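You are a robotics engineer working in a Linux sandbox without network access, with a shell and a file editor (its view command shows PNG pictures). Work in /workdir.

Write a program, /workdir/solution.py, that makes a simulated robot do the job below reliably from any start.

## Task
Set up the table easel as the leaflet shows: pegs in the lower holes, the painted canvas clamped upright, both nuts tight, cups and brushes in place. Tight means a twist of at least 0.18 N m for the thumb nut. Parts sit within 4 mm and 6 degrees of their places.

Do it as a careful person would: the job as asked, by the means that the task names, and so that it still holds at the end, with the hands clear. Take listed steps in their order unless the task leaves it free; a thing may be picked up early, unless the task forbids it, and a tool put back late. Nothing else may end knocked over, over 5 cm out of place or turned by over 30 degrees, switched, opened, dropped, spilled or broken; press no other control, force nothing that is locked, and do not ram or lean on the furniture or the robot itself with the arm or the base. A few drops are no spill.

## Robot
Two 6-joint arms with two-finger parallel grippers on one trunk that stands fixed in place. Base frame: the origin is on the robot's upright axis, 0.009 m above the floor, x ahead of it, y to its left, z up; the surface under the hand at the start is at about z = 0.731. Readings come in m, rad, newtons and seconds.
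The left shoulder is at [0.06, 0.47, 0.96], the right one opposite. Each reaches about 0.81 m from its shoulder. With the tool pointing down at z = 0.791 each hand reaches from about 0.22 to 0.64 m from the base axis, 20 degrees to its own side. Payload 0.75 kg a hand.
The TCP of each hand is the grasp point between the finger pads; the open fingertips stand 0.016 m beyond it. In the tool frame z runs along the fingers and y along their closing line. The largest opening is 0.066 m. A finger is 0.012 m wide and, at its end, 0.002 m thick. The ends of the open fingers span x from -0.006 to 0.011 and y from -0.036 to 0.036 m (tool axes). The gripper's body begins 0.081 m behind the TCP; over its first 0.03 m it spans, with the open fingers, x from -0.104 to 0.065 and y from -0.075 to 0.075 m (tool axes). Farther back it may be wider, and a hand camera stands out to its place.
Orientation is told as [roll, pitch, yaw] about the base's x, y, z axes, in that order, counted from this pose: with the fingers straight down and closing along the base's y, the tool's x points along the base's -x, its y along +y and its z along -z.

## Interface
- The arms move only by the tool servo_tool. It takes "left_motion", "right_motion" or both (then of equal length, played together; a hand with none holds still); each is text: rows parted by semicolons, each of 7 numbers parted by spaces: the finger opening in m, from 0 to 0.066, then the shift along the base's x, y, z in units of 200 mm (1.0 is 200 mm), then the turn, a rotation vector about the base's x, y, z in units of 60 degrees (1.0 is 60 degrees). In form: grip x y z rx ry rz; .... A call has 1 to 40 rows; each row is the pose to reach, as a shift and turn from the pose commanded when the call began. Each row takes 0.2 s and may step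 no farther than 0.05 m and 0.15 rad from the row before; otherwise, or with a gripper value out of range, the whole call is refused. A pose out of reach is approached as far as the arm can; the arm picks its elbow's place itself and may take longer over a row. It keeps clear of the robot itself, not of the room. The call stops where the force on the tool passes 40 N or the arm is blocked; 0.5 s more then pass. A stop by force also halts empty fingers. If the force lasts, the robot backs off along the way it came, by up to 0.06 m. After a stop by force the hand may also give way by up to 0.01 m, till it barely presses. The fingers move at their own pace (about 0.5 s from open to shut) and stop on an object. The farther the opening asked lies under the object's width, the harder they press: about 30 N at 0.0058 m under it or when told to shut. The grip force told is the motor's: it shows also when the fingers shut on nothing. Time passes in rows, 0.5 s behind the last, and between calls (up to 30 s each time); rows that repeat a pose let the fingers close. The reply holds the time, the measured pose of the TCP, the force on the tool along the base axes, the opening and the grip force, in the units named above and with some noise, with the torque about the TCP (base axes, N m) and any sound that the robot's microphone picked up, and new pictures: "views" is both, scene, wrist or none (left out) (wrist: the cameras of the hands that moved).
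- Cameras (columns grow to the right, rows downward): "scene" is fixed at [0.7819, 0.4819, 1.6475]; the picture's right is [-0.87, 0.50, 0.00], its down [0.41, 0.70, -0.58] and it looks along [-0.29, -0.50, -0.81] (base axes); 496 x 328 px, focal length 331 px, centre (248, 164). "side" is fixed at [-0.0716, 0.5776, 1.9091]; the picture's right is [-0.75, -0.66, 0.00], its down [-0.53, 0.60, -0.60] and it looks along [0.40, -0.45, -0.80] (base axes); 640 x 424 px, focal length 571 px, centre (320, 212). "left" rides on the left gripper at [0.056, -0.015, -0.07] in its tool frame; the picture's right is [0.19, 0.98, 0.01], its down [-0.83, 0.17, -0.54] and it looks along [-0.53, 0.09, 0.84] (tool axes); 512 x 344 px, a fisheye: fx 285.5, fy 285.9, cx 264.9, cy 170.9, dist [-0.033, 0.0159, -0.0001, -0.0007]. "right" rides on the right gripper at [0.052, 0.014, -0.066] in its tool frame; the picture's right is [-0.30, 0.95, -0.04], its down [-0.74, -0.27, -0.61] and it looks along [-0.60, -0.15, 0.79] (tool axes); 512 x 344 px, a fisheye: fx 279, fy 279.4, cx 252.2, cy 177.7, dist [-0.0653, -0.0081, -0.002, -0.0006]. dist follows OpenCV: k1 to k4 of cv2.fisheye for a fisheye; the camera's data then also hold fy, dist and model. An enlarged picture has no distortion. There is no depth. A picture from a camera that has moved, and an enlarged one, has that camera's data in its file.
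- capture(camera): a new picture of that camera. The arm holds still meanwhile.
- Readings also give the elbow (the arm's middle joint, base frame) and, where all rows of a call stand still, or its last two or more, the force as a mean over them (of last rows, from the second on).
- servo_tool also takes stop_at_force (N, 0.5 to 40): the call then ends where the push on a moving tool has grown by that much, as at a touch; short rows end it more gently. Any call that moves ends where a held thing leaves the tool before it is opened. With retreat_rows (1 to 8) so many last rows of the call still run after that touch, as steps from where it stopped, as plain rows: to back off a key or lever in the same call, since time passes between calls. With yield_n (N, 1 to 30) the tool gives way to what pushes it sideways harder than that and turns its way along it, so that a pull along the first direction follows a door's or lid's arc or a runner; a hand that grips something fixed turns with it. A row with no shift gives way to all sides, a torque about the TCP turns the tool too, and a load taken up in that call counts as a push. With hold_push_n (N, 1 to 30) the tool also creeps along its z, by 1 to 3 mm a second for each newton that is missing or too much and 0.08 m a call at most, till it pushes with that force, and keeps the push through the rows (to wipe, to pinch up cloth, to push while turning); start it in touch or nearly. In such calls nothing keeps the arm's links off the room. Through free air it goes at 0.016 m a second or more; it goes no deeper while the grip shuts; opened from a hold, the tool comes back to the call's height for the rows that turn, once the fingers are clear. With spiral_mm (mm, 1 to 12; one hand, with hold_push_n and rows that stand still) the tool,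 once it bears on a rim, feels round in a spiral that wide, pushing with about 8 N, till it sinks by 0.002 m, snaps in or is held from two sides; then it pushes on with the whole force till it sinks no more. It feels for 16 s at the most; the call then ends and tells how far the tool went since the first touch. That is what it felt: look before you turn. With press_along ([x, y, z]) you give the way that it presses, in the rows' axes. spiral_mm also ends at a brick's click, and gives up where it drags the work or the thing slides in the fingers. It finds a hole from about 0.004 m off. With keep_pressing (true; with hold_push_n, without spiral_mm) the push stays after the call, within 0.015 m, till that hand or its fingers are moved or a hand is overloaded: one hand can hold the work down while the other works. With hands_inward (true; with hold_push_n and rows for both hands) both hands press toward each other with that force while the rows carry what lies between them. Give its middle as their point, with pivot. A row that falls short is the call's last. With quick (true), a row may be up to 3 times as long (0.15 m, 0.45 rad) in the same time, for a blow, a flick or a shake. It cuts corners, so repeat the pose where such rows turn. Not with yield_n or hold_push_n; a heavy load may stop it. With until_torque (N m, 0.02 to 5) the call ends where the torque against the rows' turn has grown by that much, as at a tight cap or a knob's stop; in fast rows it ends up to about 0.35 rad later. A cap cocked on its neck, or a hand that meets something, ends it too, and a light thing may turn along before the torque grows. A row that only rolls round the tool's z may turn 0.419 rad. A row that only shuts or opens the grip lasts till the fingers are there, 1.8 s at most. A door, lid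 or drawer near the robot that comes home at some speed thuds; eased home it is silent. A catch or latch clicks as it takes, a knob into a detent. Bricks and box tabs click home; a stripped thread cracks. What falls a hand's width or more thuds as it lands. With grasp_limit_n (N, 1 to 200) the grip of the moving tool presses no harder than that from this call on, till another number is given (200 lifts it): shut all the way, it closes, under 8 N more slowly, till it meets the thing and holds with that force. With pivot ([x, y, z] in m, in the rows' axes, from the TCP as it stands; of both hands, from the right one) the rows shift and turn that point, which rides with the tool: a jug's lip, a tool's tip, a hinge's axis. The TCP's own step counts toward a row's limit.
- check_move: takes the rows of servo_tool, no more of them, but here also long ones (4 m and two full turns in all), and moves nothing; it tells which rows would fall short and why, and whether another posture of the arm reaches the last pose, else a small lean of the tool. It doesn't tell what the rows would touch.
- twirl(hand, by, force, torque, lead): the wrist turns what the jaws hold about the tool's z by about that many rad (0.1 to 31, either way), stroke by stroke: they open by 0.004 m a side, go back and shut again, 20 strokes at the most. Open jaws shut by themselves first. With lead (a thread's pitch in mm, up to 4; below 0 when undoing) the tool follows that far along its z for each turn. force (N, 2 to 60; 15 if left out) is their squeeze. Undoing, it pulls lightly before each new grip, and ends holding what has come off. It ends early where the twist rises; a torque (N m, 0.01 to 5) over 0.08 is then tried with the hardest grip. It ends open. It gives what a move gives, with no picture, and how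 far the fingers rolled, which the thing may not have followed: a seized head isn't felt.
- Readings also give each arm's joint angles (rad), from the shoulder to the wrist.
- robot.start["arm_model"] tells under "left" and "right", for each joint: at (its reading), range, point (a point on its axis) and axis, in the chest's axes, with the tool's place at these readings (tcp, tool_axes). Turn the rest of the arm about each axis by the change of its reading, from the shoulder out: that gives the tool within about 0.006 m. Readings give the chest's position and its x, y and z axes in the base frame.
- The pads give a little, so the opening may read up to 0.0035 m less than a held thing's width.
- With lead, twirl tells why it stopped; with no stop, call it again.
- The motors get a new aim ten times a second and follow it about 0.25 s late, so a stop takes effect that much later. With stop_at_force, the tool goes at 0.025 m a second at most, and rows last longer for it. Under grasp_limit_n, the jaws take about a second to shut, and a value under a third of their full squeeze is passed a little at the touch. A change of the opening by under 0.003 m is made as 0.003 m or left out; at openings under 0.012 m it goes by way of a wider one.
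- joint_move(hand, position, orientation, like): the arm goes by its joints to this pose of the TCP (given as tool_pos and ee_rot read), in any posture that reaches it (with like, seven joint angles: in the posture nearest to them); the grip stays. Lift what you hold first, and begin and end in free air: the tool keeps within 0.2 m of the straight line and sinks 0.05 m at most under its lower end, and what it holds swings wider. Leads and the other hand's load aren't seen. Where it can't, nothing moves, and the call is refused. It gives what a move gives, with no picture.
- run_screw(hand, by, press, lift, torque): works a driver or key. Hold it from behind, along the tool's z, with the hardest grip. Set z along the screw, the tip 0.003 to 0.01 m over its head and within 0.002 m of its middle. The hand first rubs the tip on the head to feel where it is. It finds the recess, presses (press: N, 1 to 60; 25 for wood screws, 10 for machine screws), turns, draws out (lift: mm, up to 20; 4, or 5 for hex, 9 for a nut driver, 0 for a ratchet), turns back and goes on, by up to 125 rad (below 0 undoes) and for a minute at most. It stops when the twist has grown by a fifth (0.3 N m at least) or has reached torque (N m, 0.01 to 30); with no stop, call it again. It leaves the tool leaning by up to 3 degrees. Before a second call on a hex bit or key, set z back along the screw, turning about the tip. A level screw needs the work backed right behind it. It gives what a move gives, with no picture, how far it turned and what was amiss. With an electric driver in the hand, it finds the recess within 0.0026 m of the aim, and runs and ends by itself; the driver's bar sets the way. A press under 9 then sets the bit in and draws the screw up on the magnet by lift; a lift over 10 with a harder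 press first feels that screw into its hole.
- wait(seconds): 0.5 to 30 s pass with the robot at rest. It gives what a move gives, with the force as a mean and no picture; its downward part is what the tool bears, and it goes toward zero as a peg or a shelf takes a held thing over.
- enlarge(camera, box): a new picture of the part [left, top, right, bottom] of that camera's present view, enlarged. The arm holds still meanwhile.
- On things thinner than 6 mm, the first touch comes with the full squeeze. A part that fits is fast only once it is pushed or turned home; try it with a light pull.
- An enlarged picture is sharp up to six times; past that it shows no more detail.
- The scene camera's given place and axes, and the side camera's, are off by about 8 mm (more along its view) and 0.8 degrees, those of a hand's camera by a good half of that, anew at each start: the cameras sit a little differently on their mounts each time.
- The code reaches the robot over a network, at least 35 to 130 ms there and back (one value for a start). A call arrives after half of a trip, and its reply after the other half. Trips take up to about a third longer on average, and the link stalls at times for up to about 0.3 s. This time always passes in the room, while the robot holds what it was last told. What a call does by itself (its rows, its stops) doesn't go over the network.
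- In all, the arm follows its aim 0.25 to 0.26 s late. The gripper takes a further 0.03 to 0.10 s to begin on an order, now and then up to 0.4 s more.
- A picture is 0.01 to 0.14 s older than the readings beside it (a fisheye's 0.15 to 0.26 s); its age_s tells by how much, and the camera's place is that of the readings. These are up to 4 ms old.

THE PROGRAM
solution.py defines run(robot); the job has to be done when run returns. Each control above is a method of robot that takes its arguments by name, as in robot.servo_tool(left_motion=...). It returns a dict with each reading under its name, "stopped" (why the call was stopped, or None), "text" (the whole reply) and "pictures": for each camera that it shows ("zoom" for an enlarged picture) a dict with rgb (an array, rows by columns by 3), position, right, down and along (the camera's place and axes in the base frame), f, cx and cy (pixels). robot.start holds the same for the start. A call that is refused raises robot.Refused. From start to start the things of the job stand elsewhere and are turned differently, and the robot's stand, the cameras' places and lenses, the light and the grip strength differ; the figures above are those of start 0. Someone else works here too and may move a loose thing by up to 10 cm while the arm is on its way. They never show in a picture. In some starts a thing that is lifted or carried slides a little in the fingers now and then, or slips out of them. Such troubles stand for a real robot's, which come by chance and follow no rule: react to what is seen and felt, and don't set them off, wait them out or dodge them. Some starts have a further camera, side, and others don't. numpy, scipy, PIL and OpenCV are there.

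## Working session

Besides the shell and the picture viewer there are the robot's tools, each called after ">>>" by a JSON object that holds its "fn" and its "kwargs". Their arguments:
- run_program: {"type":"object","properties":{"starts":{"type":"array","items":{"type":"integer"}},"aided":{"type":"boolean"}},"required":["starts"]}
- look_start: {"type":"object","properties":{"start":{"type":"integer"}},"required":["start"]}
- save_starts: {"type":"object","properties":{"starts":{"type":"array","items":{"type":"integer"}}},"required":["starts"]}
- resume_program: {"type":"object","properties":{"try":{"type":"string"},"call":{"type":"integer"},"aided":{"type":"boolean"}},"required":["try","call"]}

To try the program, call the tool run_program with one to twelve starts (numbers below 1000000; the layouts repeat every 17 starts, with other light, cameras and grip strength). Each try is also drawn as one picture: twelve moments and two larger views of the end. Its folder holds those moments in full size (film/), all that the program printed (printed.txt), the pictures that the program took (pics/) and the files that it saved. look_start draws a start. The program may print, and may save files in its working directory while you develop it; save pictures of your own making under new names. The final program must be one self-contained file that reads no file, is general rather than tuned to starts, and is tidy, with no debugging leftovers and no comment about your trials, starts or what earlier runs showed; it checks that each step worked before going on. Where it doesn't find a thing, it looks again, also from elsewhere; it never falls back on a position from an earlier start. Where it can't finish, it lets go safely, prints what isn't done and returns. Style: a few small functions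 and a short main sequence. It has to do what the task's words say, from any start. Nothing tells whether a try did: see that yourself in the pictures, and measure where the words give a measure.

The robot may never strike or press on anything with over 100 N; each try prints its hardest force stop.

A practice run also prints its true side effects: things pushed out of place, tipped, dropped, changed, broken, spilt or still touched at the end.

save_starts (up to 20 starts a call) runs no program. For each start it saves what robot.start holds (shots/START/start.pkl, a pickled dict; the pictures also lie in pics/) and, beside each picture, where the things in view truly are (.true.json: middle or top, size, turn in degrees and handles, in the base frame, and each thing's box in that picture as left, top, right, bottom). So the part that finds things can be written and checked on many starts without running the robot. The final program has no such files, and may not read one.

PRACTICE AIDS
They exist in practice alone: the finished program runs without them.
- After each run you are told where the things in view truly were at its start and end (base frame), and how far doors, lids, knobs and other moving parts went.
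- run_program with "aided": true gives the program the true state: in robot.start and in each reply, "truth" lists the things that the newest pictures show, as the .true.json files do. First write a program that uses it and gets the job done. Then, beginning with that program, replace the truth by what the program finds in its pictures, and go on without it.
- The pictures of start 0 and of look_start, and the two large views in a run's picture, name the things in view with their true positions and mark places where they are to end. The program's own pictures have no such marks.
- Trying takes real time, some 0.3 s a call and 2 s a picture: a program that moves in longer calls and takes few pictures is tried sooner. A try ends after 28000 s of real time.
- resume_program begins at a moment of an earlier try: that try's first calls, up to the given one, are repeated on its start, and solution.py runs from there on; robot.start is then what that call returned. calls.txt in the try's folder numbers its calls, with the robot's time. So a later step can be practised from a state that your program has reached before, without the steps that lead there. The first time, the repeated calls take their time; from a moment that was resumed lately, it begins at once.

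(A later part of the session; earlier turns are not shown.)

```bash
cd /workdir && cat src/c_arm.py src/d_vision.py
```

```text
# ---------------------------------------------------------------- arms

TOOL_DOWN = np.diag([-1.0, 1.0, -1.0])
UPPER_ARM, FOREARM, HAND = np.array([0.0596, 0.0, 0.3]), 0.3, 0.1997
LOWEST = np.array([-2.6, -1.6, 0.4, -2.95, 0.22, -2.97])
HIGHEST = np.array([2.6, 1.17, 2.9, 2.95, 2.1, 2.97])
STIFFNESS = np.array([60, 265, 227, 78, 60, 20])       # of the joints, in N m per rad
WIDE_OPEN = 0.066
FREE_SIGHT = turn(-Y * 17 * DEG)        # the middle of what a hand camera sees past its fingers


def hinge(axis, angles, place=(0, 0, 0)):
    """Poses at one place, turned about the y (1) or z (2) axis by each of the angles."""
    poses = np.tile(pose(place), np.shape(angles) + (1, 1))
    a, b = (axis + 1) % 3, (axis + 2) % 3
    poses[..., a, a] = poses[..., b, b] = np.cos(angles)
    poses[..., b, a] = np.sin(angles)
    poses[..., a, b] = -np.sin(angles)
    return poses


def links(joints, shoulder):
    """Poses of the forearm, the wrist's two links and the tool."""
    q = np.moveaxis(np.asarray(joints), -1, 0)
    forearm = hinge(2, q[0], shoulder) @ hinge(1, q[1]) @ hinge(1, q[2], UPPER_ARM)
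    fork = forearm @ hinge(2, q[3], Z * FOREARM)
    wrist = fork @ hinge(1, q[4])
    return forearm, fork, wrist, wrist @ hinge(2, q[5], Z * HAND)


def joints_for(tools, shoulder):
    """Joints that give these tool poses, with the elbow up and the wrist bent forward."""
    wrist = tools[..., :3, 3] - HAND * tools[..., :3, 2] - shoulder
    upper, crank = norm(UPPER_ARM), np.arctan2(UPPER_ARM[0], UPPER_ARM[2])
    bend = np.arccos(np.clip((norm(wrist) ** 2 - upper ** 2 - FOREARM ** 2) / (2 * upper * FOREARM), -1, 1))
    waist = np.arctan2(wrist[..., 1], wrist[..., 0])
    lean = (np.arctan2(norm(wrist[..., :2]), wrist[..., 2]) - crank
            - np.arctan2(FOREARM * np.sin(bend), upper + FOREARM * np.cos(bend)))
    rest = hinge(1, -lean - bend - crank) @ hinge(2, -waist) @ tools
    return np.stack([waist, lean, bend + crank, np.arctan2(rest[..., 1, 2], rest[..., 0, 2]),
                     np.arccos(np.clip(rest[..., 2, 2], -1, 1)),
                     np.arctan2(rest[..., 2, 1], -rest[..., 2, 0])], -1)


def leeway(joints):
    """How far (rad) the joint nearest to a limit is from it."""
    return np.minimum(joints - LOWEST, HIGHEST - joints).min(-1)


def mechanics(joints):
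    """The tool's twist for a turn of each joint, and gravity's torque (N m) on each."""
    forearm, fork, _, tool = links(joints + np.vstack([np.zeros(6), np.eye(6) * 1e-5]), np.zeros(3))
    height = 0.9 * forearm[:, 2, 3] + 0.95 * fork[:, 2, 3] + 0.35 * tool[:, 2, 3]
    spin = (tool[1:, :3, :3] @ tool[0, :3, :3].T)[:, (2, 0, 1), (1, 2, 0)]
    return np.c_[tool[1:, :3, 3] - tool[0, :3, 3], spin].T / 1e-5, 9.81 * (height[1:] - height[0]) / 1e-5


class Lag:
    """How far each motor's aim lies from its joint, through sag and friction. It is learnt as the arm moves."""

    def __init__(self):
        # mrad for each joint: sag by load, friction, friction by load, and a rest that drifts
        self.values = np.ravel([(0, 2.5, 2.5, 15, 9, 0), (2.5, 7, 2.5, 3.5, 3, 3), (0, 1, 0.8, 0, 0, 0), [0] * 6]) / 1000
        self.doubt = np.diag(np.ravel([(0, 0.5, 0.8, 6, 6, 0), (1, 3, 2, 1, 1, 1), (0, 0.3, 0.6, 0, 0, 0), [1] * 6]) ** 2) / 1e6

    def terms(self, joints, way):
        load = mechanics(joints)[1]
        return np.hstack([np.diag(term) for term in (load, way, way * abs(load), np.ones(6))])

    def __call__(self, joints, way):
        return self.terms(joints, way) @ self.values

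    def learn(self, joints, way, seen, moved):
        """Take in the lag seen after the joints have moved by so much through free air."""
        scatter = np.linalg.solve(mechanics(joints)[0], np.diag(np.repeat([0.0008, 0.002], 3)))
        noise = scatter @ scatter.T + np.diag(np.where(moved * way > 0.003, 0.001, 0.03) ** 2)
        self.doubt[18:, 18:] += np.eye(6) * 1e-6 * min(norm(moved), 1)
        terms = self.terms(joints, way)
        gain = np.linalg.solve(terms @ self.doubt @ terms.T + noise, terms @ self.doubt).T
        self.values += gain @ np.clip(seen - terms @ self.values, -0.015, 0.015)
        self.doubt -= gain @ terms @ self.doubt


class Arm:
    """One arm. Its joints and poses are the true ones: the readings, corrected by calibrate()."""

    def __init__(self, robot, name, reply):
        self.robot, self.name, self.reply = robot, name, reply
        self.side = 1 if name == "left" else -1
        self.told_shoulder = np.add(robot.start["chest position"], robot.start["arm_model"][name]["point"][1])
        self.lens = View(robot.start["pictures"][name])
        self.told_mount = inverse(self.told_tool()) @ self.lens.pose
        self.correct(np.zeros(15))
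        self.lag, self.way, self.push = Lag(), np.zeros(6), np.zeros(6)
        self.aim, self.sure = self.told_joints(), False
        self.opening, self.casts = WIDE_OPEN, []

    def correct(self, errors):
        """Take over the offsets of the joints (6), the shoulder (3) and the camera (6)."""
        self.offsets = errors[:6]
        self.shoulder = self.told_shoulder + errors[6:9]
        self.mount = nudged(self.told_mount, errors[9:])

    def reading(self, what):
        return np.array(self.reply[f"{self.name}_{what}"])

    def told_tool(self):
        return pose(self.reading("tool_pos"), Rotation.from_euler("xyz", self.reading("ee_rot")).as_matrix() @ TOOL_DOWN)

    def told_joints(self):
        return joints_for(self.told_tool(), self.told_shoulder)

    @property
    def joints(self):
        return self.told_joints() + self.offsets

    @property
    def pose(self):
        return self.tool_at(self.joints)

    def tool_at(self, joints):
        return links(joints, self.shoulder)[-1]

    def camera_for(self, told_joints):
        return self.tool_at(told_joints + self.offsets) @ self.mount

    def solve(self, tools):
        return joints_for(np.asarray(tools), self.shoulder)

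    def send(self, aims, **options):
        """Play motor aims as rows. Tells whether they ran to their end."""
        tools = links(np.array([self.aim, *aims]), self.told_shoulder)[-1]
        rows = [np.r_[self.opening, twist_to(tools[0], tool) / np.repeat([0.2, np.pi / 3], 3)] for tool in tools[1:]]
        text = "; ".join(" ".join(f"{value:.6f}" for value in row) for row in rows)
        self.reply.update(self.robot.servo_tool(**{f"{self.name}_motion": text}, **options))
        self.aim = aims[-1]
        ended = not self.reply["stopped"] and norm(tools[-1][:3, 3] - self.reading("tool_pos")) < 0.06
        if not ended or "hold_push_n" in options:
            self.aim, self.sure = self.told_joints(), False
        return ended

    def hop(self, aim):
        """Set the motors' aims outright. This scatters less than rows do, but is for small steps in free air."""
        tool = links(aim, self.told_shoulder)[-1]
        self.reply.update(self.robot.joint_move(
            hand=self.name, position=tool[:3, 3].tolist(), like=self.reading("joint angles").tolist(),
            orientation=Rotation.from_matrix(tool[:3, :3] @ TOOL_DOWN).as_euler("xyz").tolist()))
        self.aim, self.sure = aim, True

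    def aim_for(self, joints):
        return joints - self.offsets + self.lag(joints, self.way) + self.push @ mechanics(joints)[0] / STIFFNESS

    def bear(self, force, point):
        """From the next move on, push with this force at this point."""
        self.push = np.r_[force, np.cross(point - self.pose[:3, 3], force)]

    def relax(self):
        """Stop pressing on whatever the hand touches."""
        self.way, self.push = np.zeros((2, 6))
        self.send(self.in_rows(self.aim, [self.aim_for(self.joints)], 0.02))

    def aims_along(self, path):
        """Motor aims that lead the joints along a path in spite of sag and friction."""
        held, aims = self.joints, []
        for joints in path:
            moves = abs(joints - held) > 0.0012
            self.way = np.where(moves, np.sign(joints - held), self.way)
            held = np.where(moves, joints, held)
            aims.append(self.aim_for(joints))
        return aims

    def in_rows(self, start, goals, step):
        """Joint values from start through the goals, no farther apart than step (m) at the tool."""
        rows = []
        for goal in goals:
            tools = self.tool_at(np.linspace(start, goal, 21))
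            shift = norm(np.diff(tools[:, :3, 3], axis=0)).max()
            swing = np.sqrt((np.diff(tools[:, :3, :3], axis=0) ** 2).sum((1, 2)).max() / 2)
            count = int(20 * max(shift / step, swing / min(3.2 * step + 0.04, 0.145))) + 1
            rows += list(np.linspace(start, goal, count + 1)[1:])
            start = goal
        return rows

    def follow(self, path, step=0.04, **options):
        """Move through a list of joint values."""
        aims = self.aims_along(self.in_rows(self.joints, path, step))
        aims = self.in_rows(self.aim, aims, 0.049)
        return all(self.send(aims[first:first + 20], **options) for first in range(0, len(aims), 20))

    def learn(self, before):
        self.lag.learn(self.joints, self.way, self.aim - self.told_joints(), self.joints - before)

    def travel(self, path, step=0.04):
        """Move through free air, slowing down at the end."""
        if not self.sure:
            self.hop(self.aim_for(self.joints))
        before, goal = [self.joints, *path][-2:]
        near = [goal + (before - goal) * min(rest / abs(before - goal).max(), 1) for rest in (0.05, 0.012)]
        done = self.follow([*path[:-1], *near, goal], step)
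        if done:
            self.learn(before)
        return done

    def line(self, goal, step=0.01):
        """Joint values along a straight way from the tool's present pose."""
        start = self.pose
        twist = twist_to(start, goal)
        count = int(max(norm(twist[:3]), 0.2 * norm(twist[3:])) / step) + 1
        return self.solve([nudged(start, twist * (k + 1) / count) for k in range(count)])

    def slide(self, goal, step=0.01):
        return self.follow(self.line(goal), step)

    def settle(self, goal, direction, tip, within, tries=8):
        """Come up to the goal along a direction until a point of the tool is that near to its line."""
        joints = self.solve(goal)
        back = self.solve(shifted(goal, -direction * 0.004)) - joints
        back += np.sign(back) * np.maximum(0.006 - abs(back), 0)
        for _ in range(tries):
            miss = carry(self.pose, tip) - carry(goal, tip)
            if norm(np.cross(miss, direction)) < within and abs(miss @ direction) < 2 * MM:
                return True
            self.follow([joints + back])
            before, self.way = self.joints, -np.sign(back)
            self.hop(self.aim_for(joints))
            self.learn(before)
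        return False

    def grip(self, opening, **options):
        self.opening = opening
        self.send([self.aim] * 2, **options)

    def picture(self, box=None):
        """A picture from the hand camera, or an enlarged part of one, with the camera's true pose."""
        self.reply.update(self.robot.wait(seconds=0.5))
        if box is None:
            view = View(self.robot.capture(camera=self.name)["pictures"][self.name])
        else:
            view = View(self.robot.enlarge(camera=self.name, box=[int(v) for v in box])["pictures"]["zoom"])
        view.arm, view.opening = self, float(self.reading("width"))
        view.told_joints = joints_for(view.pose @ inverse(self.told_mount), self.told_shoulder)
        view.pose = self.camera_for(view.told_joints)
        mask_fingers(view, self.mount)
        return view


# ---------------------------------------------------------------- seeing

ON_TABLE = [0.005, 0.005, 1e-5, 1e-5, 1e-5, 0.03]
FINGER_SECTIONS = [(16, -6.5, 9.5, 0, 1.5), (-26, -22, 21, 2.5, 20), (-36, -27, 30, 3.5, 24), (-48, -28, 29, 4.5, 26),
                   (-66, -22, 22, 6, 27)]       # z, least and greatest x, least and greatest y from the pad


def mask_fingers(view, mount):
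    """Mark the hand's own fingers and the picture's dark rim as showing nothing."""
    tool = view.pose @ inverse(mount)
    for side in (1, -1):
        rings = [np.array([(x, side * (y + view.opening / 2 / MM), z + 1.5) for x in (x0 - 1.5, x1 + 1.5) for y in (y0 - 1.5, y1 + 1.5)])
                 for z, x0, x1, y0, y1 in FINGER_SECTIONS]
        for near, far in zip(rings, rings[1:]):
            pixels = view.pixels(carry(tool, np.linspace(near, far, 6).reshape(-1, 3) * MM))
            cv2.fillConvexPoly(view.free, cv2.convexHull(np.clip(pixels, -3e4, 3e4).astype(np.int32)), 0)
    view.free[:3] = view.free[-3:] = view.free[:, :3] = view.free[:, -3:] = 0
    if view.dist is not None:
        off = norm(np.dstack(np.meshgrid(*map(np.arange, view.size))) - view.centre)
        view.free[off > 0.88 * view.focus[0]] = 0


def seen_edges(view, shape, at, covers=()):
    """The shape's edge points that a view shows, in the shape's frame: point, tangent, dark side, weight."""
    eye = view.pose[:3, 3]
    edges = shape.outline(carry(inverse(at), eye))
    world = carry(at, edges[0])
    keep = view.shows(view.pixels(world))
    for cover, where, grow in [(shape, at, -0.3 * MM), *((s, p, 1.5 * MM) for s, p in covers)]:
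        keep[keep] = ~cover.hides(carry(inverse(where), eye), carry(inverse(where), world[keep]), grow)
    return [column[keep] for column in edges]


def match_edges(view, shape, at, reach, covers):
    """For each edge point the nearest strong edge across it: point, pixel, normal, weight, clearness, px per m."""
    point, tangent, dark, weight = seen_edges(view, shape, at, covers)
    pixel = view.pixels(carry(at, point))
    along = unit(view.pixels(carry(at, point + tangent * 1e-4)) - pixel)
    normal = along[:, ::-1] * (-1, 1)
    darker = np.sign(((view.pixels(carry(at, point + dark * 1e-4)) - pixel) * normal).sum(1))
    scale = view.focus[0] / np.median(norm(carry(at, point) - view.pose[:3, 3])) if len(point) else 1.0
    span = max(reach * scale, 3.0)
    step = span / 10
    across = np.arange(-11, 12) * step
    line = pixel[:, None] + across[:, None] * normal[:, None]
    image = view.blurred(0.7 * step)
    tones = sum(sample(image, line + k * max(1.5, step) * along[:, None]) for k in (-1, 0, 1)) / 3
    slope = (tones[:, 2:] - tones[:, :-2]) / (2 * min(step, 1)) / (tones.mean((1, 2), keepdims=True) + 12)
    strength = norm(slope) * np.where(darker[:, None] * slope.sum(2) > 0, 0.1, 1)
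    peak = np.zeros(strength.shape, bool)
    peak[:, 1:-1] = (strength[:, 1:-1] >= strength[:, :-2]) & (strength[:, 1:-1] >= strength[:, 2:])
    best = np.clip((np.sqrt(strength) * peak * np.exp(-(across[1:-1] / span) ** 2)).argmax(1), 1, 19)
    each = np.arange(len(best))
    before, top, after = strength[each, best - 1], strength[each, best], strength[each, best + 1]
    offset = across[best + 1] + step * np.clip((before - after) / (2 * (before - 2 * top + after) - 1e-9), -1, 1)
    clear = np.minimum(top / 0.05, 1) ** 2 * peak[each, best]
    return point, pixel + offset[:, None] * normal, normal, weight, clear, scale


class Fit:
    """A shape's pose fitted to the edges in some views, and how well they bear it out.

    spread gives how far it may lie from the guess (3 shifts, 3 turns) in the axes of frame,
    slack how far each camera may lie from where its view has it."""

    def __init__(self, views, shape, guess, spread, frame=None, covers=(), reach=8 * MM, slack=1e-6):
        self.frame, self.blunt = guess if frame is None else frame, shape.blunt
        in_frame = inverse(self.frame) @ guess
        prior = np.diag(1 / np.r_[spread, np.tile((slack, slack, 4 * slack), len(views))] ** 2)
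        self.values, self.pose = np.zeros(len(prior)), guess
        for span in reach * np.array([1, 1, 0.7, 0.5, 0.35, 0.25, 0.15]):
            matches = [match_edges(view, shape, self.seen_by(view, k), span, covers) for k, view in enumerate(views)]
            for _ in range(3):
                parts = [self.errors(view, k, matches[k], span) for k, view in enumerate(views)]
                miss, slope, weight, close = map(np.concatenate, zip(*parts))
                knowledge = slope.T @ (slope * weight[:, None])
                self.values -= np.linalg.solve(knowledge + prior, slope.T @ (weight * miss) + prior @ self.values)
                self.pose = self.frame @ nudged(np.eye(4), self.values[:6]) @ in_frame
        self.knowledge, self.count = knowledge[:6, :6], len(close)
        self.support = close.sum() / (self.count + 8)

    def seen_by(self, view, index):
        return shifted(self.pose, view.pose[:3, :3] @ self.values[6 + 3 * index:9 + 3 * index])

    def errors(self, view, index, match, span):
        point, pixel, normal, weight, clear, scale = match
        world = carry(self.seen_by(view, index), point)
        here = view.pixels(world + np.vstack([np.zeros(3), np.eye(3) * 1e-5])[:, None])
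        miss = ((here[0] - pixel) * normal).sum(1)
        by_shift = ((here[1:] - here[0]) * normal).sum(2).T / 1e-5
        slope = np.zeros((len(point), len(self.values)))
        slope[:, :3] = by_shift @ self.frame[:3, :3]
        slope[:, 3:6] = np.cross(carry(inverse(self.frame), world), slope[:, :3])
        slope[:, 6 + 3 * index:9 + 3 * index] = by_shift @ view.pose[:3, :3]
        noise = max(0.3 * span * scale, 0.5)
        close = (abs(miss) < max(0.8, self.blunt * scale)) * np.minimum(3 * clear, 1)
        return miss, slope, weight * clear / (1 + (miss / noise) ** 2) ** 2 / (2 * noise) ** 2, close


def chroma(tones):
    """Colours apart from their brightness: how much redder than green, and how much greener than blue."""
    return -np.diff(np.log(tones + 12))


def likeness(colour, tint):
    """From 0 to 1: how far colours depart from the mat's in the way that the tint does."""
    along, across = colour @ tint, colour @ (tint[1], -tint[0])
    return np.clip((along - abs(across)) / np.dot(tint, tint), 0, 1)


def storey(points):
    return np.round(points[:, 2] / 0.007) * 0.007


class Grid:
    """A level raster over the table on which the evidence of several views is gathered."""

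    def __init__(self, views, low, high, step):
        self.views, self.step, self.levels = views, step, {}
        self.places = np.stack(np.meshgrid(*(np.arange(a, b, step) for a, b in zip(low, high)), indexing="ij"), -1)

    def evidence(self, height):
        """At a height: level edges (cosine and sine of twice their normal's angle), plumb edges and colour."""
        if height not in self.levels:
            points = np.insert(self.places, 2, height, 2)
            total = np.zeros(points.shape[:2] + (6,), np.float32)
            for view in self.views:
                cells = 8 * np.argwhere(view.shows(view.pixels(points[::8, ::8])))
                if len(cells):
                    area = tuple(slice(max(a - 8, 0), b + 8) for a, b in zip(cells.min(0), cells.max(0)))
                    total[area] += self.from_above(view, points[area])
            self.levels[height] = total[..., :5] / (total[..., 5:] + 0.3)
        return self.levels[height]

    def from_above(self, view, points):
        pixels, sight = view.pixels(points), points - view.pose[:3, 3]
        shown = cv2.erode(view.shows(pixels).astype(np.uint8), np.ones((3, 3)))
        scale = view.focus[0] / np.median(norm(sight))
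        flat = cv2.GaussianBlur(sample(view.blurred(0.5 * self.step * scale), pixels), (0, 0), 0.7)
        slope = (cv2.Sobel(flat, -1, 0, 1) + 1j * cv2.Sobel(flat, -1, 1, 0)) / (8 * flat.mean(2, keepdims=True) + 100)
        square = (slope ** 2).sum(2)
        edge = square / (abs(square) + 0.05 ** 2)
        plumb = -(edge * np.exp(-2j * np.arctan2(sight[..., 1], sight[..., 0]))).real
        return np.dstack([edge.real, edge.imag, plumb, chroma(flat) - view.cast, shown]) * shown[..., None]

    def mean_round(self, terms, yaw):
        """For each place the mean of some fields over spots round it. A term is (field, spots, weights)."""
        total = 0
        for field, spots, weights in terms:
            cells = np.round(spots[:, :2] @ turn(-Z * yaw)[:2, :2] / self.step).astype(int)
            kernel = np.zeros(2 * abs(cells).max(0) + 1, np.float32)
            np.add.at(kernel, tuple((cells + abs(cells).max(0)).T), weights(yaw))
            total = total + cv2.filter2D(np.float32(field), -1, kernel, borderType=cv2.BORDER_CONSTANT)
        return total / sum(len(spots) for _, spots, _ in terms)

    def edge_terms(self, shape, floor):
        point, tangent = shape.outline(Z * 9)[:2]
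        level = (abs(tangent[:, 2]) < 0.3) & ~shape.hides(Z * 9, point)
        plumb = shape.rows[abs(shape.rows[:, 5]) > 0.99, :3]
        if len(plumb) > 4 * level.sum():
            field = np.mean([self.evidence(floor + height)[..., 2] for height in np.unique(storey(plumb))[3::4]], 0)
            return [(field, plumb, lambda yaw: 1)]
        terms = []
        for height in np.unique(storey(point[level])):
            here = level & (storey(point) == height)
            angle = np.arctan2(tangent[here, 1], tangent[here, 0])
            if here.sum() > 0.15 * level.sum():
                terms += [(self.evidence(floor + height)[..., k], point[here], lambda yaw, a=angle, f=wave: -2 * f(2 * (a + yaw)))
                          for k, wave in enumerate((np.cos, np.sin))]
        return terms

    def match(self, shape, floor, yaws):
        """For each place how well the evidence bears out that the shape stands there, and at which yaw."""
        edges, spots = self.edge_terms(shape, floor), shape.spots
        colours = [(likeness(self.evidence(floor + height)[..., 3:], shape.tint), spots[storey(spots) == height], lambda yaw: 1)
                   for height in np.unique(storey(spots))]
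        best, best_yaw = np.zeros((2,) + self.places.shape[:2])
        for yaw in yaws:
            score = (self.mean_round(edges, yaw) + 0.1) * (self.mean_round(colours, yaw) if colours else 1)
            best, best_yaw = np.maximum(best, score), np.where(score > best, yaw, best_yaw)
        return best, best_yaw

    def peaks(self, scores, count, apart):
        """The cells of the highest scores that lie apart."""
        scores, found = scores.copy(), []
        for _ in range(count):
            found.append(np.unravel_index(scores.argmax(), scores.shape))
            scores[norm(self.places - self.places[found[-1]]) < apart] = -9
        return found


def search_base(view, middle, span, yaws):
    """The best fit of the base in one view, whose camera need not be calibrated yet."""
    grid = Grid([view], middle[:2] - span - 0.17, middle[:2] + span + 0.17, 3.5 * MM)
    near = abs(grid.places - middle[:2]).max(2) < span
    guesses = []
    for floor in middle[2] + np.array([-0.024, -0.012, 0, 0.012, 0.024]):
        scores, best_yaws = grid.match(BASE, floor, yaws)
        cell = grid.peaks(scores * near, 1, 0)[0]
        guesses.append((scores[cell], flat_pose(*grid.places[cell], floor, best_yaws[cell])))
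    guesses = [guess for _, guess in sorted(guesses, key=lambda g: -g[0])[:2]]
    if np.ptp(yaws) > np.pi:
        guesses += [guess @ flat_pose(0, 0, 0, np.pi) for guess in guesses]
    fits = [Fit([view], BASE, guess, [0.02] * 3 + [0.06] * 3, reach=9 * MM) for guess in guesses]
    fits = [Fit([view], BASE, fit.pose, [0.02] * 3 + [0.06] * 3, reach=5 * MM) for fit in fits]
    return max(fits, key=lambda fit: fit.support)


def search_mat(views, floor):
    grid = Grid(views, (0.1, -0.7), (0.85, 0.7), 4 * MM)
    scores, yaws = grid.match(MAT, floor, np.arange(-20, 20, 0.5) * DEG)
    cell = grid.peaks(scores, 1, 0)[0]
    return Fit(views, MAT, flat_pose(*grid.places[cell], floor, yaws[cell]), ON_TABLE)


def calibrate(arms, sightings, base):
    """Fit both arms' errors and the base's pose to (view, base seen from its camera, knowledge)."""
    expected = np.r_[[0.02] * 3, [0.035] * 3, [0.008] * 3, [0.004] * 3, [0.008] * 3]
    scatter = np.diag(np.repeat([0.15 * MM, 0.0008], 3) ** 2)
    weights = [np.linalg.cholesky(np.linalg.inv(np.linalg.inv(knowledge + np.eye(6)) + scatter)).T
               for _, _, knowledge in sightings]

    def misses(values):
        for arm, errors in zip(arms, values[6:].reshape(2, 15)):
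            arm.correct(errors * expected)
        where = nudged(base, values[:6] * 0.01)
        seen = [weight @ twist_to(np.eye(4), inverse(where) @ view.arm.camera_for(view.told_joints) @ from_camera)
                for (view, from_camera, _), weight in zip(sightings, weights)]
        return np.r_[np.ravel(seen), values[6:], where[:2, 2] / 0.002]

    values = least_squares(misses, np.zeros(36), loss="soft_l1", f_scale=2.0).x
    misses(values)
    return nudged(base, values[:6] * 0.01)
```

```bash
cd /workdir && cat src/e_plan.py src/ee_grips.py
```

```text
# ---------------------------------------------------------------- keeping clear

class Thing:
    """Something in the room. It goes along with its holder: a hand, or the part it is fitted to."""

    def __init__(self, name, shape, at):
        self.name, self.shape, self.holder, self.local = name, shape, None, at

    @property
    def pose(self):
        return self.holder.pose @ self.local if self.holder else self.local

    @pose.setter
    def pose(self, at):
        self.local = inverse(self.holder.pose) @ at if self.holder else at

    def pass_to(self, holder):
        at, self.holder = self.pose, holder
        self.pose = at

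    def corners(self, margin=0.006):
        signs = np.array([(x, y, z) for x in (-1, 1) for y in (-1, 1) for z in (-1, 1)])
        points = np.vstack([carry(middle, signs * half) for middle, half in self.shape.boxes])
        return carry(self.pose, np.where(signs < 0, points.min(0) - margin, points.max(0) + margin))


def beads(*strings):
    """Spheres (x, y, z, radius) strung between pairs of spheres given in mm."""
    spheres = []
    for first, last in strings:
        count = int(norm(np.subtract(last, first)[:3]) / (first[3] + last[3]) * 2.2) + 2
        spheres.append(np.linspace(first, last, count if first != last else 1))
    return np.vstack(spheres) * MM


FOREARM_BEADS = beads(((0, 0, 0, 45), (0, 0, 170, 30)))
FORK_BEADS = beads(((0, 0, -95, 42), (0, 0, -55, 46)), ((0, 0, 0, 40),) * 2)
WRIST_BEADS = beads(((0, 0, 28, 40), (0, 0, 55, 40)))
PALM_BEADS = beads(((-22, 0, -113, 23), (-2, 0, -113, 23)), ((-9, -67, -86, 14), (-9, 67, -86, 14)),
                   ((9, -67, -86, 14), (9, 67, -86, 14)), ((-30, 0, -93, 11),) * 2, ((22, -15, -94, 11), (22, 15, -94, 11)),
                   ((-73, -12, -121, 16), (-73, 12, -121, 16)), ((-96, -13, -110, 16), (-96, 13, -110, 16)))
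FINGER_BEADS = beads(((-4, 1.5, 13.5, 2.8), (-16, 11, -28, 10)), ((7, 1.5, 13.5, 2.8), (16, 11, -28, 10)),
                     ((1.5, 1.5, 13.5, 2.8),) * 2, ((-16, 15, -42, 14), (18, 15, -42, 14)), ((-10, 16, -62, 15), (10, 16, -62, 15)))


def hand_beads(arm, opening):
    finger = FINGER_BEADS + (0, opening / 2, 0, 0)
    camera = np.r_[arm.told_mount[:3, 3] - Z * 14 * MM, 13 * MM]
    return np.vstack([PALM_BEADS, camera, finger, finger * (1, -1, 1, 1)])


def shape_beads(shape):
    """Spheres that fill a shape."""
    spheres = []
    for middle, half in shape.boxes:
        radius = max(half.min(), 4 * MM)
        spans = [np.linspace(-1, 1, int(np.ceil(h / radius))) * max(h - radius, 0) for h in half]
        centres = carry(middle, np.stack(np.meshgrid(*spans), -1).reshape(-1, 3))
        spheres.append(np.c_[centres, np.full(len(centres), 1.3 * radius)])
    return np.vstack(spheres)


def placed(spheres, poses):
    centres = spheres[:, :3] @ np.swapaxes(poses[..., :3, :3], -1, -2) + poses[..., None, :3, 3]
    return np.concatenate([centres, np.broadcast_to(spheres[:, 3:], centres.shape[:-1] + (1,))], -1)


def arm_beads(arm, joints, hand):
    return np.concatenate([placed(spheres, poses) for spheres, poses in
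                           zip((FOREARM_BEADS, FORK_BEADS, WRIST_BEADS, hand), links(joints, arm.shoulder))], -2)


class Obstacles:
    """Boxes and spheres to keep clear of."""

    def __init__(self, things, spheres=np.zeros((0, 4))):
        boxes = [(thing.pose @ middle, half) for thing in things for middle, half in thing.shape.boxes]
        self.frames = np.array([inverse(middle)[:3] for middle, _ in boxes], np.float32)
        self.halves = np.array([half for _, half in boxes], np.float32)
        self.spheres = spheres

    def gap(self, spheres):
        """The least distance to any obstacle, for each set of spheres."""
        if spheres.size > 200000 and len(spheres) > 1:
            return np.concatenate([self.gap(some) for some in np.array_split(spheres, 2)])
        flat = spheres.reshape(-1, 4).astype(np.float32)
        centres, squares = flat[:, :3].T.copy(), np.ones(len(flat), np.float32)
        for frame, half in zip(self.frames, self.halves):
            beyond = np.maximum(abs(frame[:, :3] @ centres + frame[:, 3:]) - half[:, None], 0)
            squares = np.minimum(squares, (beyond * beyond).sum(0))
        nearest = np.sqrt(squares)
        if len(self.spheres):
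            nearest = np.minimum(nearest, (cdist(flat[:, :3], self.spheres[:, :3]) - self.spheres[:, 3]).min(1))
        return (nearest - flat[:, 3]).reshape(spheres.shape[:-1]).min(-1)


def route(arm, goal, obstacles, hand, margin=0.02):
    """A short list of joint values by which the arm gets to the goal without touching anything."""
    start, chance = arm.joints, np.random.default_rng(0)
    ends = np.array([start, goal])
    end_gaps, end_tools = obstacles.gap(arm_beads(arm, ends, hand)), arm.tool_at(ends)[:, :3, 3]

    def free(a, b):
        joints = np.linspace(a, b, int(abs(b - a).max() / 0.03) + 2)
        away = norm(arm.tool_at(joints)[:, None, :3, 3] - end_tools)
        needed = np.minimum(margin, (end_gaps - 0.002 + 0.12 * away).min(1))
        return (obstacles.gap(arm_beads(arm, joints, hand)) >= needed).all()

    if free(start, goal):
        return [goal]
    trees = [[start]], [[goal]]
    for attempt in range(1500):
        spread = 0.15 + attempt / 700
        guess = start + (goal - start) * chance.uniform(-0.1, 1.1) + spread * chance.normal(size=6) * (0.6, 0.6, 0.6, 1, 1, 1)
        guess = np.clip(guess - (0, 0.8 * spread, 0, 0, 0, 0), LOWEST, HIGHEST)
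        grown = []
        for tree in trees:
            nearest = sorted(tree, key=lambda path: norm(path[-1] - guess))[0]
            path = next((p + [guess] for p in (tree[0], nearest) if free(p[-1], guess)), None)
            if path:
                tree.append(path)
                grown.append(path)
        if len(grown) == 2:
            return grown[0][1:] + grown[1][-2::-1]
    return None


def facing(direction, hint):
    """Axes whose z is the direction and whose x is as near to the hint as it can be."""
    z = unit(direction)
    y = unit(np.cross(z, hint))
    return np.stack([np.cross(y, z), y, z], -1)


def sighting_pose(arm, eye, target, spin=0.0):
    """The tool's pose at which its camera stands at the eye and sees the target past the fingers."""
    tool = hinge(2, spin)
    tool[..., :3, :3] = facing(np.subtract(target, eye), (-1, 0, -0.2)) @ tool[..., :3, :3] @ FREE_SIGHT.T
    tool[..., :3, 3] = eye - tool[..., :3, :3] @ arm.mount[:3, 3]
    return tool


def box_around(view, points, least=90):
    """The square of a picture that holds these points."""
    pixels = np.clip(view.pixels(points), 0, view.size)
    side = np.clip(np.ptp(pixels, axis=0).max() + 12, least, view.size.min())
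    corner = np.clip((pixels.min(0) + pixels.max(0) - side) / 2, 0, view.size - side)
    return np.r_[corner, corner + side]


# ---------------------------------------------------------------- choosing grips

PAD = np.array([1.5, 0, 13]) * MM       # where the fingers bear on a thing, in the tool's frame
STAND_OFF = pose(-Z * 0.04)
ROOM = 0.016                            # how much wider than a thing the fingers open for it


class Grip:
    """A way to hold a part: the tool's pose in the part's frame, the width held and how awkward it is."""

    def __init__(self, tool, width, cost):
        self.tool, self.width, self.cost = tool, width, cost
        self.opening = min(width + ROOM, WIDE_OPEN)


def pinches(point, across, width, cost=0.0, deep=0.0, slant_cost=0.0, step=12):
    """Grips from all round on one spot of a part (mm). Slant is the tool's angle to the part's z."""
    grips = []
    for slant in np.arange(-180, 180, step) * DEG:
        along = turn(across * slant) @ (-Z if across[2] == 0 else X)
        for side in (across, -across):
            axes = np.stack([np.cross(side, along), side, along], 1)
            tool = pose(np.array(point) * MM - axes @ (PAD - Z * deep * MM), axes)
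            grips.append(Grip(tool, width * MM, cost + slant_cost * abs(slant)))
    return grips


def rail_grips(end, width, height):
    return [grip for x, cost in ((-end, 0.3), (-56, 0.3), (-30, 0.1), (0, 0), (30, 0.1), (56, 0.3), (end, 0.3))
            for grip in pinches((x, 0, height), Y, width, cost)]


def brush_grips(height):
    return [grip for z in (35, height - 46, height - 21) for grip in pinches((0, 0, z), Y, 12, z / 150, 4)]


GRIPS = {
    "upright": [grip for z in (70, 115, 160) for across, width in ((X, 17.8), (Y, 13.8))
                for grip in pinches((0, 0, z), across, width, z / 150)],
    "cross rail": rail_grips(78, 28, 9),
    "ledge": rail_grips(78, 48, 9),
    "clamp": rail_grips(78, 44.8, 11),
    "head rail": rail_grips(70, 21.8, 8.7),
    "peg": [grip for z in (26, 29) for grip in pinches((0, 0, z), Y, 14, z / 30, 2, 0.6)],
    "canvas": [grip for x, z in ((-62, 88), (-36, 88), (0, 88), (36, 88), (62, 88), (-62, 50), (62, 50), (-62, 12), (62, 12))
               for grip in pinches((x, 0, z), Y, 12, abs(x) / 300, step=10)],
    "nut": pinches((0, 0, 10), Y, 26.2, slant_cost=0.3, step=6),
    "cup": pinches((0, 0, 27), Y, 33.6, deep=3, slant_cost=0.3),
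    "yellow brush": brush_grips(101),
    "green brush": brush_grips(111),
    "blue brush": brush_grips(121),
}
RAILS = ("cross rail", "ledge", "clamp", "head rail")
LOOKS_ALIKE = {"upright": 2, "cross rail": 2, "head rail": 2, "ledge": 1, "clamp": 1, "canvas": 1}


def spins(name):
    """The turns about a part's z that leave it as it was."""
    count = LOOKS_ALIKE.get(name, 24)
    return hinge(2, np.arange(count) * 2 * np.pi / count)


def padded(hand):
    """The hand with some room round it, the more the farther from the fingertips."""
    return hand + np.outer(np.clip(0.06 * (PAD[2] - hand[:, 2]), 0, 0.005), (0, 0, 0, 1))


def usable_grips(arm, name):
    part = Obstacles([Thing(name, SHAPES[name], np.eye(4))])
    return [grip for grip in GRIPS[name] if part.gap(placed(padded(hand_beads(arm, grip.opening)), grip.tool)) > 2 * MM]


def strain(arm, tools, obstacles, opening):
    """How awkward each series of tool poses (last axis) is: infinite if out of reach or too near to something."""
    joints = arm.solve(tools)
    spare = leeway(joints).min(-1)
    fine = (spare > 0.03) & (abs(np.diff(joints, axis=-2)).max((-1, -2)) < 1.2)
    gap = obstacles.gap(arm_beads(arm, joints[fine], padded(hand_beads(arm, opening)))).min(-1, initial=1)
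    costs = np.full(spare.shape, np.inf)
    costs[fine] = np.where(gap > 1 * MM, 0.1 / (spare[fine] + 0.05) + 1 * MM / (abs(gap) + 1 * MM), np.inf)
    return costs


def best_poses(arm, grips, choices, extra, leave, obstacles):
    """For each grip the least cost of holding the part at one of its choices of pose, and that pose.

    leave holds the shifts by which the part comes or goes."""
    at = choices @ np.array([grip.tool for grip in grips])[:, None]
    series = np.stack([at @ STAND_OFF, at] + [pose(shift) @ at for shift in leave], 2)
    costs = strain(arm, series, obstacles, max(grip.opening for grip in grips)) + extra
    best = costs.argmin(1)
    return costs.min(1), np.broadcast_to(choices, at.shape)[np.arange(len(grips)), best]


def pick_costs(arm, grips, part, obstacles):
    """A rail that lies too far off may be taken askew."""
    skews = np.array([0, -15, 15, -28, 28] if part.name in RAILS else [0]) * DEG
    choices = np.array([[nudged(at, np.r_[0, 0, 0, Z * skew], carry(at @ grip.tool, PAD))
                         for at in part.pose @ spins(part.name) for skew in skews] for grip in grips])
    outmost = np.array([[abs(carry(grip.tool, PAD)[0]) > 0.065] for grip in grips])
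    return best_poses(arm, grips, choices, np.resize(abs(skews), choices.shape[1]) * (15 + 30 * outmost), [Z * 0.04], obstacles)


def place_costs(arm, grips, seat, obstacles):
    leave = [seat.pose[:3, :3] @ seat.hover * share for share in (0.5, 1)]
    choices = np.array([seat.pose @ pose(axes=turn(X * lean)) @ spin for spin in spins(seat.name) for lean in seat.leans])
    return best_poses(arm, grips, choices[None], np.resize(3 * np.abs(seat.leans), len(choices)), leave, obstacles)


def meetings(arms, grips, name, place):
    """The pairs of grips with which both hands can hold the part at a place: both indices, cost, the part's pose."""
    poses = np.tile(np.eye(4), (400, 1, 1))
    poses[:, :3, :3] = Rotation.random(len(poses), 0).as_matrix()
    poses[:, :3, 3] = place - poses[:, :3, :3] @ shape_beads(SHAPES[name])[:, :3].mean(0)
    costs, hands = [], []
    for arm, own in zip(arms, grips):
        tools = np.array([grip.tool for grip in own])
        joints = arm.solve(poses @ tools[:, None])
        spare = np.minimum(leeway(joints), 1.9 - abs(joints[..., 3]))
        raised = (poses @ tools[:, None])[..., 2, 2] > 0.3
        costs.append(np.where((spare > 0.2) & ~raised, 0.1 / abs(spare), np.inf).astype(np.float32))
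        hands.append([placed(np.vstack([padded(hand_beads(arm, grip.opening)), WRIST_BEADS - (0, 0, HAND, 0)]), grip.tool)
                      for grip in own])
    pairs, right_hands = [], np.array(hands[1])
    for i, left_hand in enumerate(hands[0]):
        both = costs[0][i] + costs[1]
        near = np.flatnonzero(np.isfinite(both.min(1)))
        pairs += [(i, len(hands[0]) + j, both[j].min() + 0.015 / gap, poses[both[j].argmin()])
                  for j, gap in zip(near, Obstacles([], left_hand).gap(right_hands[near])) if gap > 0.012]
    return pairs


class Plan:
    """For every grip of either hand, what it costs to get the part from there to its seat, and the next move.

    A move is a place, or the index of the other hand's grip, with the part's pose there."""

    def __init__(self, bench, part, seat):
        self.arms, self.obstacles = bench.arms, bench.round_about(part)
        self.grips = [usable_grips(arm, part.name) for arm in self.arms]
        for arm, own in zip(self.arms, self.grips):
            if part.holder is arm:
                own.append(Grip(inverse(part.local), float(arm.reading("width")), np.inf))
        self.holds = [(arm, grip) for arm, own in zip(self.arms, self.grips) for grip in own]
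        self.awkward = np.array([grip.cost for _, grip in self.holds])
        if part.holder in self.arms:
            start = np.where(np.isinf(self.awkward), 0, np.inf)
        else:
            start, self.picks = self.for_all(pick_costs, part)
            start += self.awkward
        self.rest, self.moves = np.full(len(start), np.inf), {}
        self.add_place(seat, 0)
        onward = self.rest + self.awkward
        for stand in bench.stands(part.name):
            self.add_place(stand, 2 + (self.for_all(pick_costs, stand)[0] + onward).min())
        if (start + self.rest).min() > 3.5:
            self.add_handovers(part.name, np.array([0.3, 0, bench.floor + 0.38]))
        self.first = (start + self.rest).argmin()
        self.cost = (start + self.rest).min()

    def for_all(self, costs_of, thing):
        each = [costs_of(arm, own, thing, self.obstacles) for arm, own in zip(self.arms, self.grips)]
        return [np.concatenate(column) for column in zip(*each)]

    def offer(self, hold, cost, move):
        if cost < self.rest[hold]:
            self.rest[hold], self.moves[hold] = cost, move

    def add_place(self, place, then):
        for hold, (cost, at) in enumerate(zip(*self.for_all(place_costs, place))):
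            self.offer(hold, cost + then, (place, at))

    def add_handovers(self, name, where):
        pairs = meetings(self.arms, self.grips, name, where)
        for left, right, cost, at in pairs * 2:
            for giver, taker in ((left, right), (right, left)):
                self.offer(giver, 2 + cost + self.awkward[taker] + self.rest[taker], (taker, at))
```

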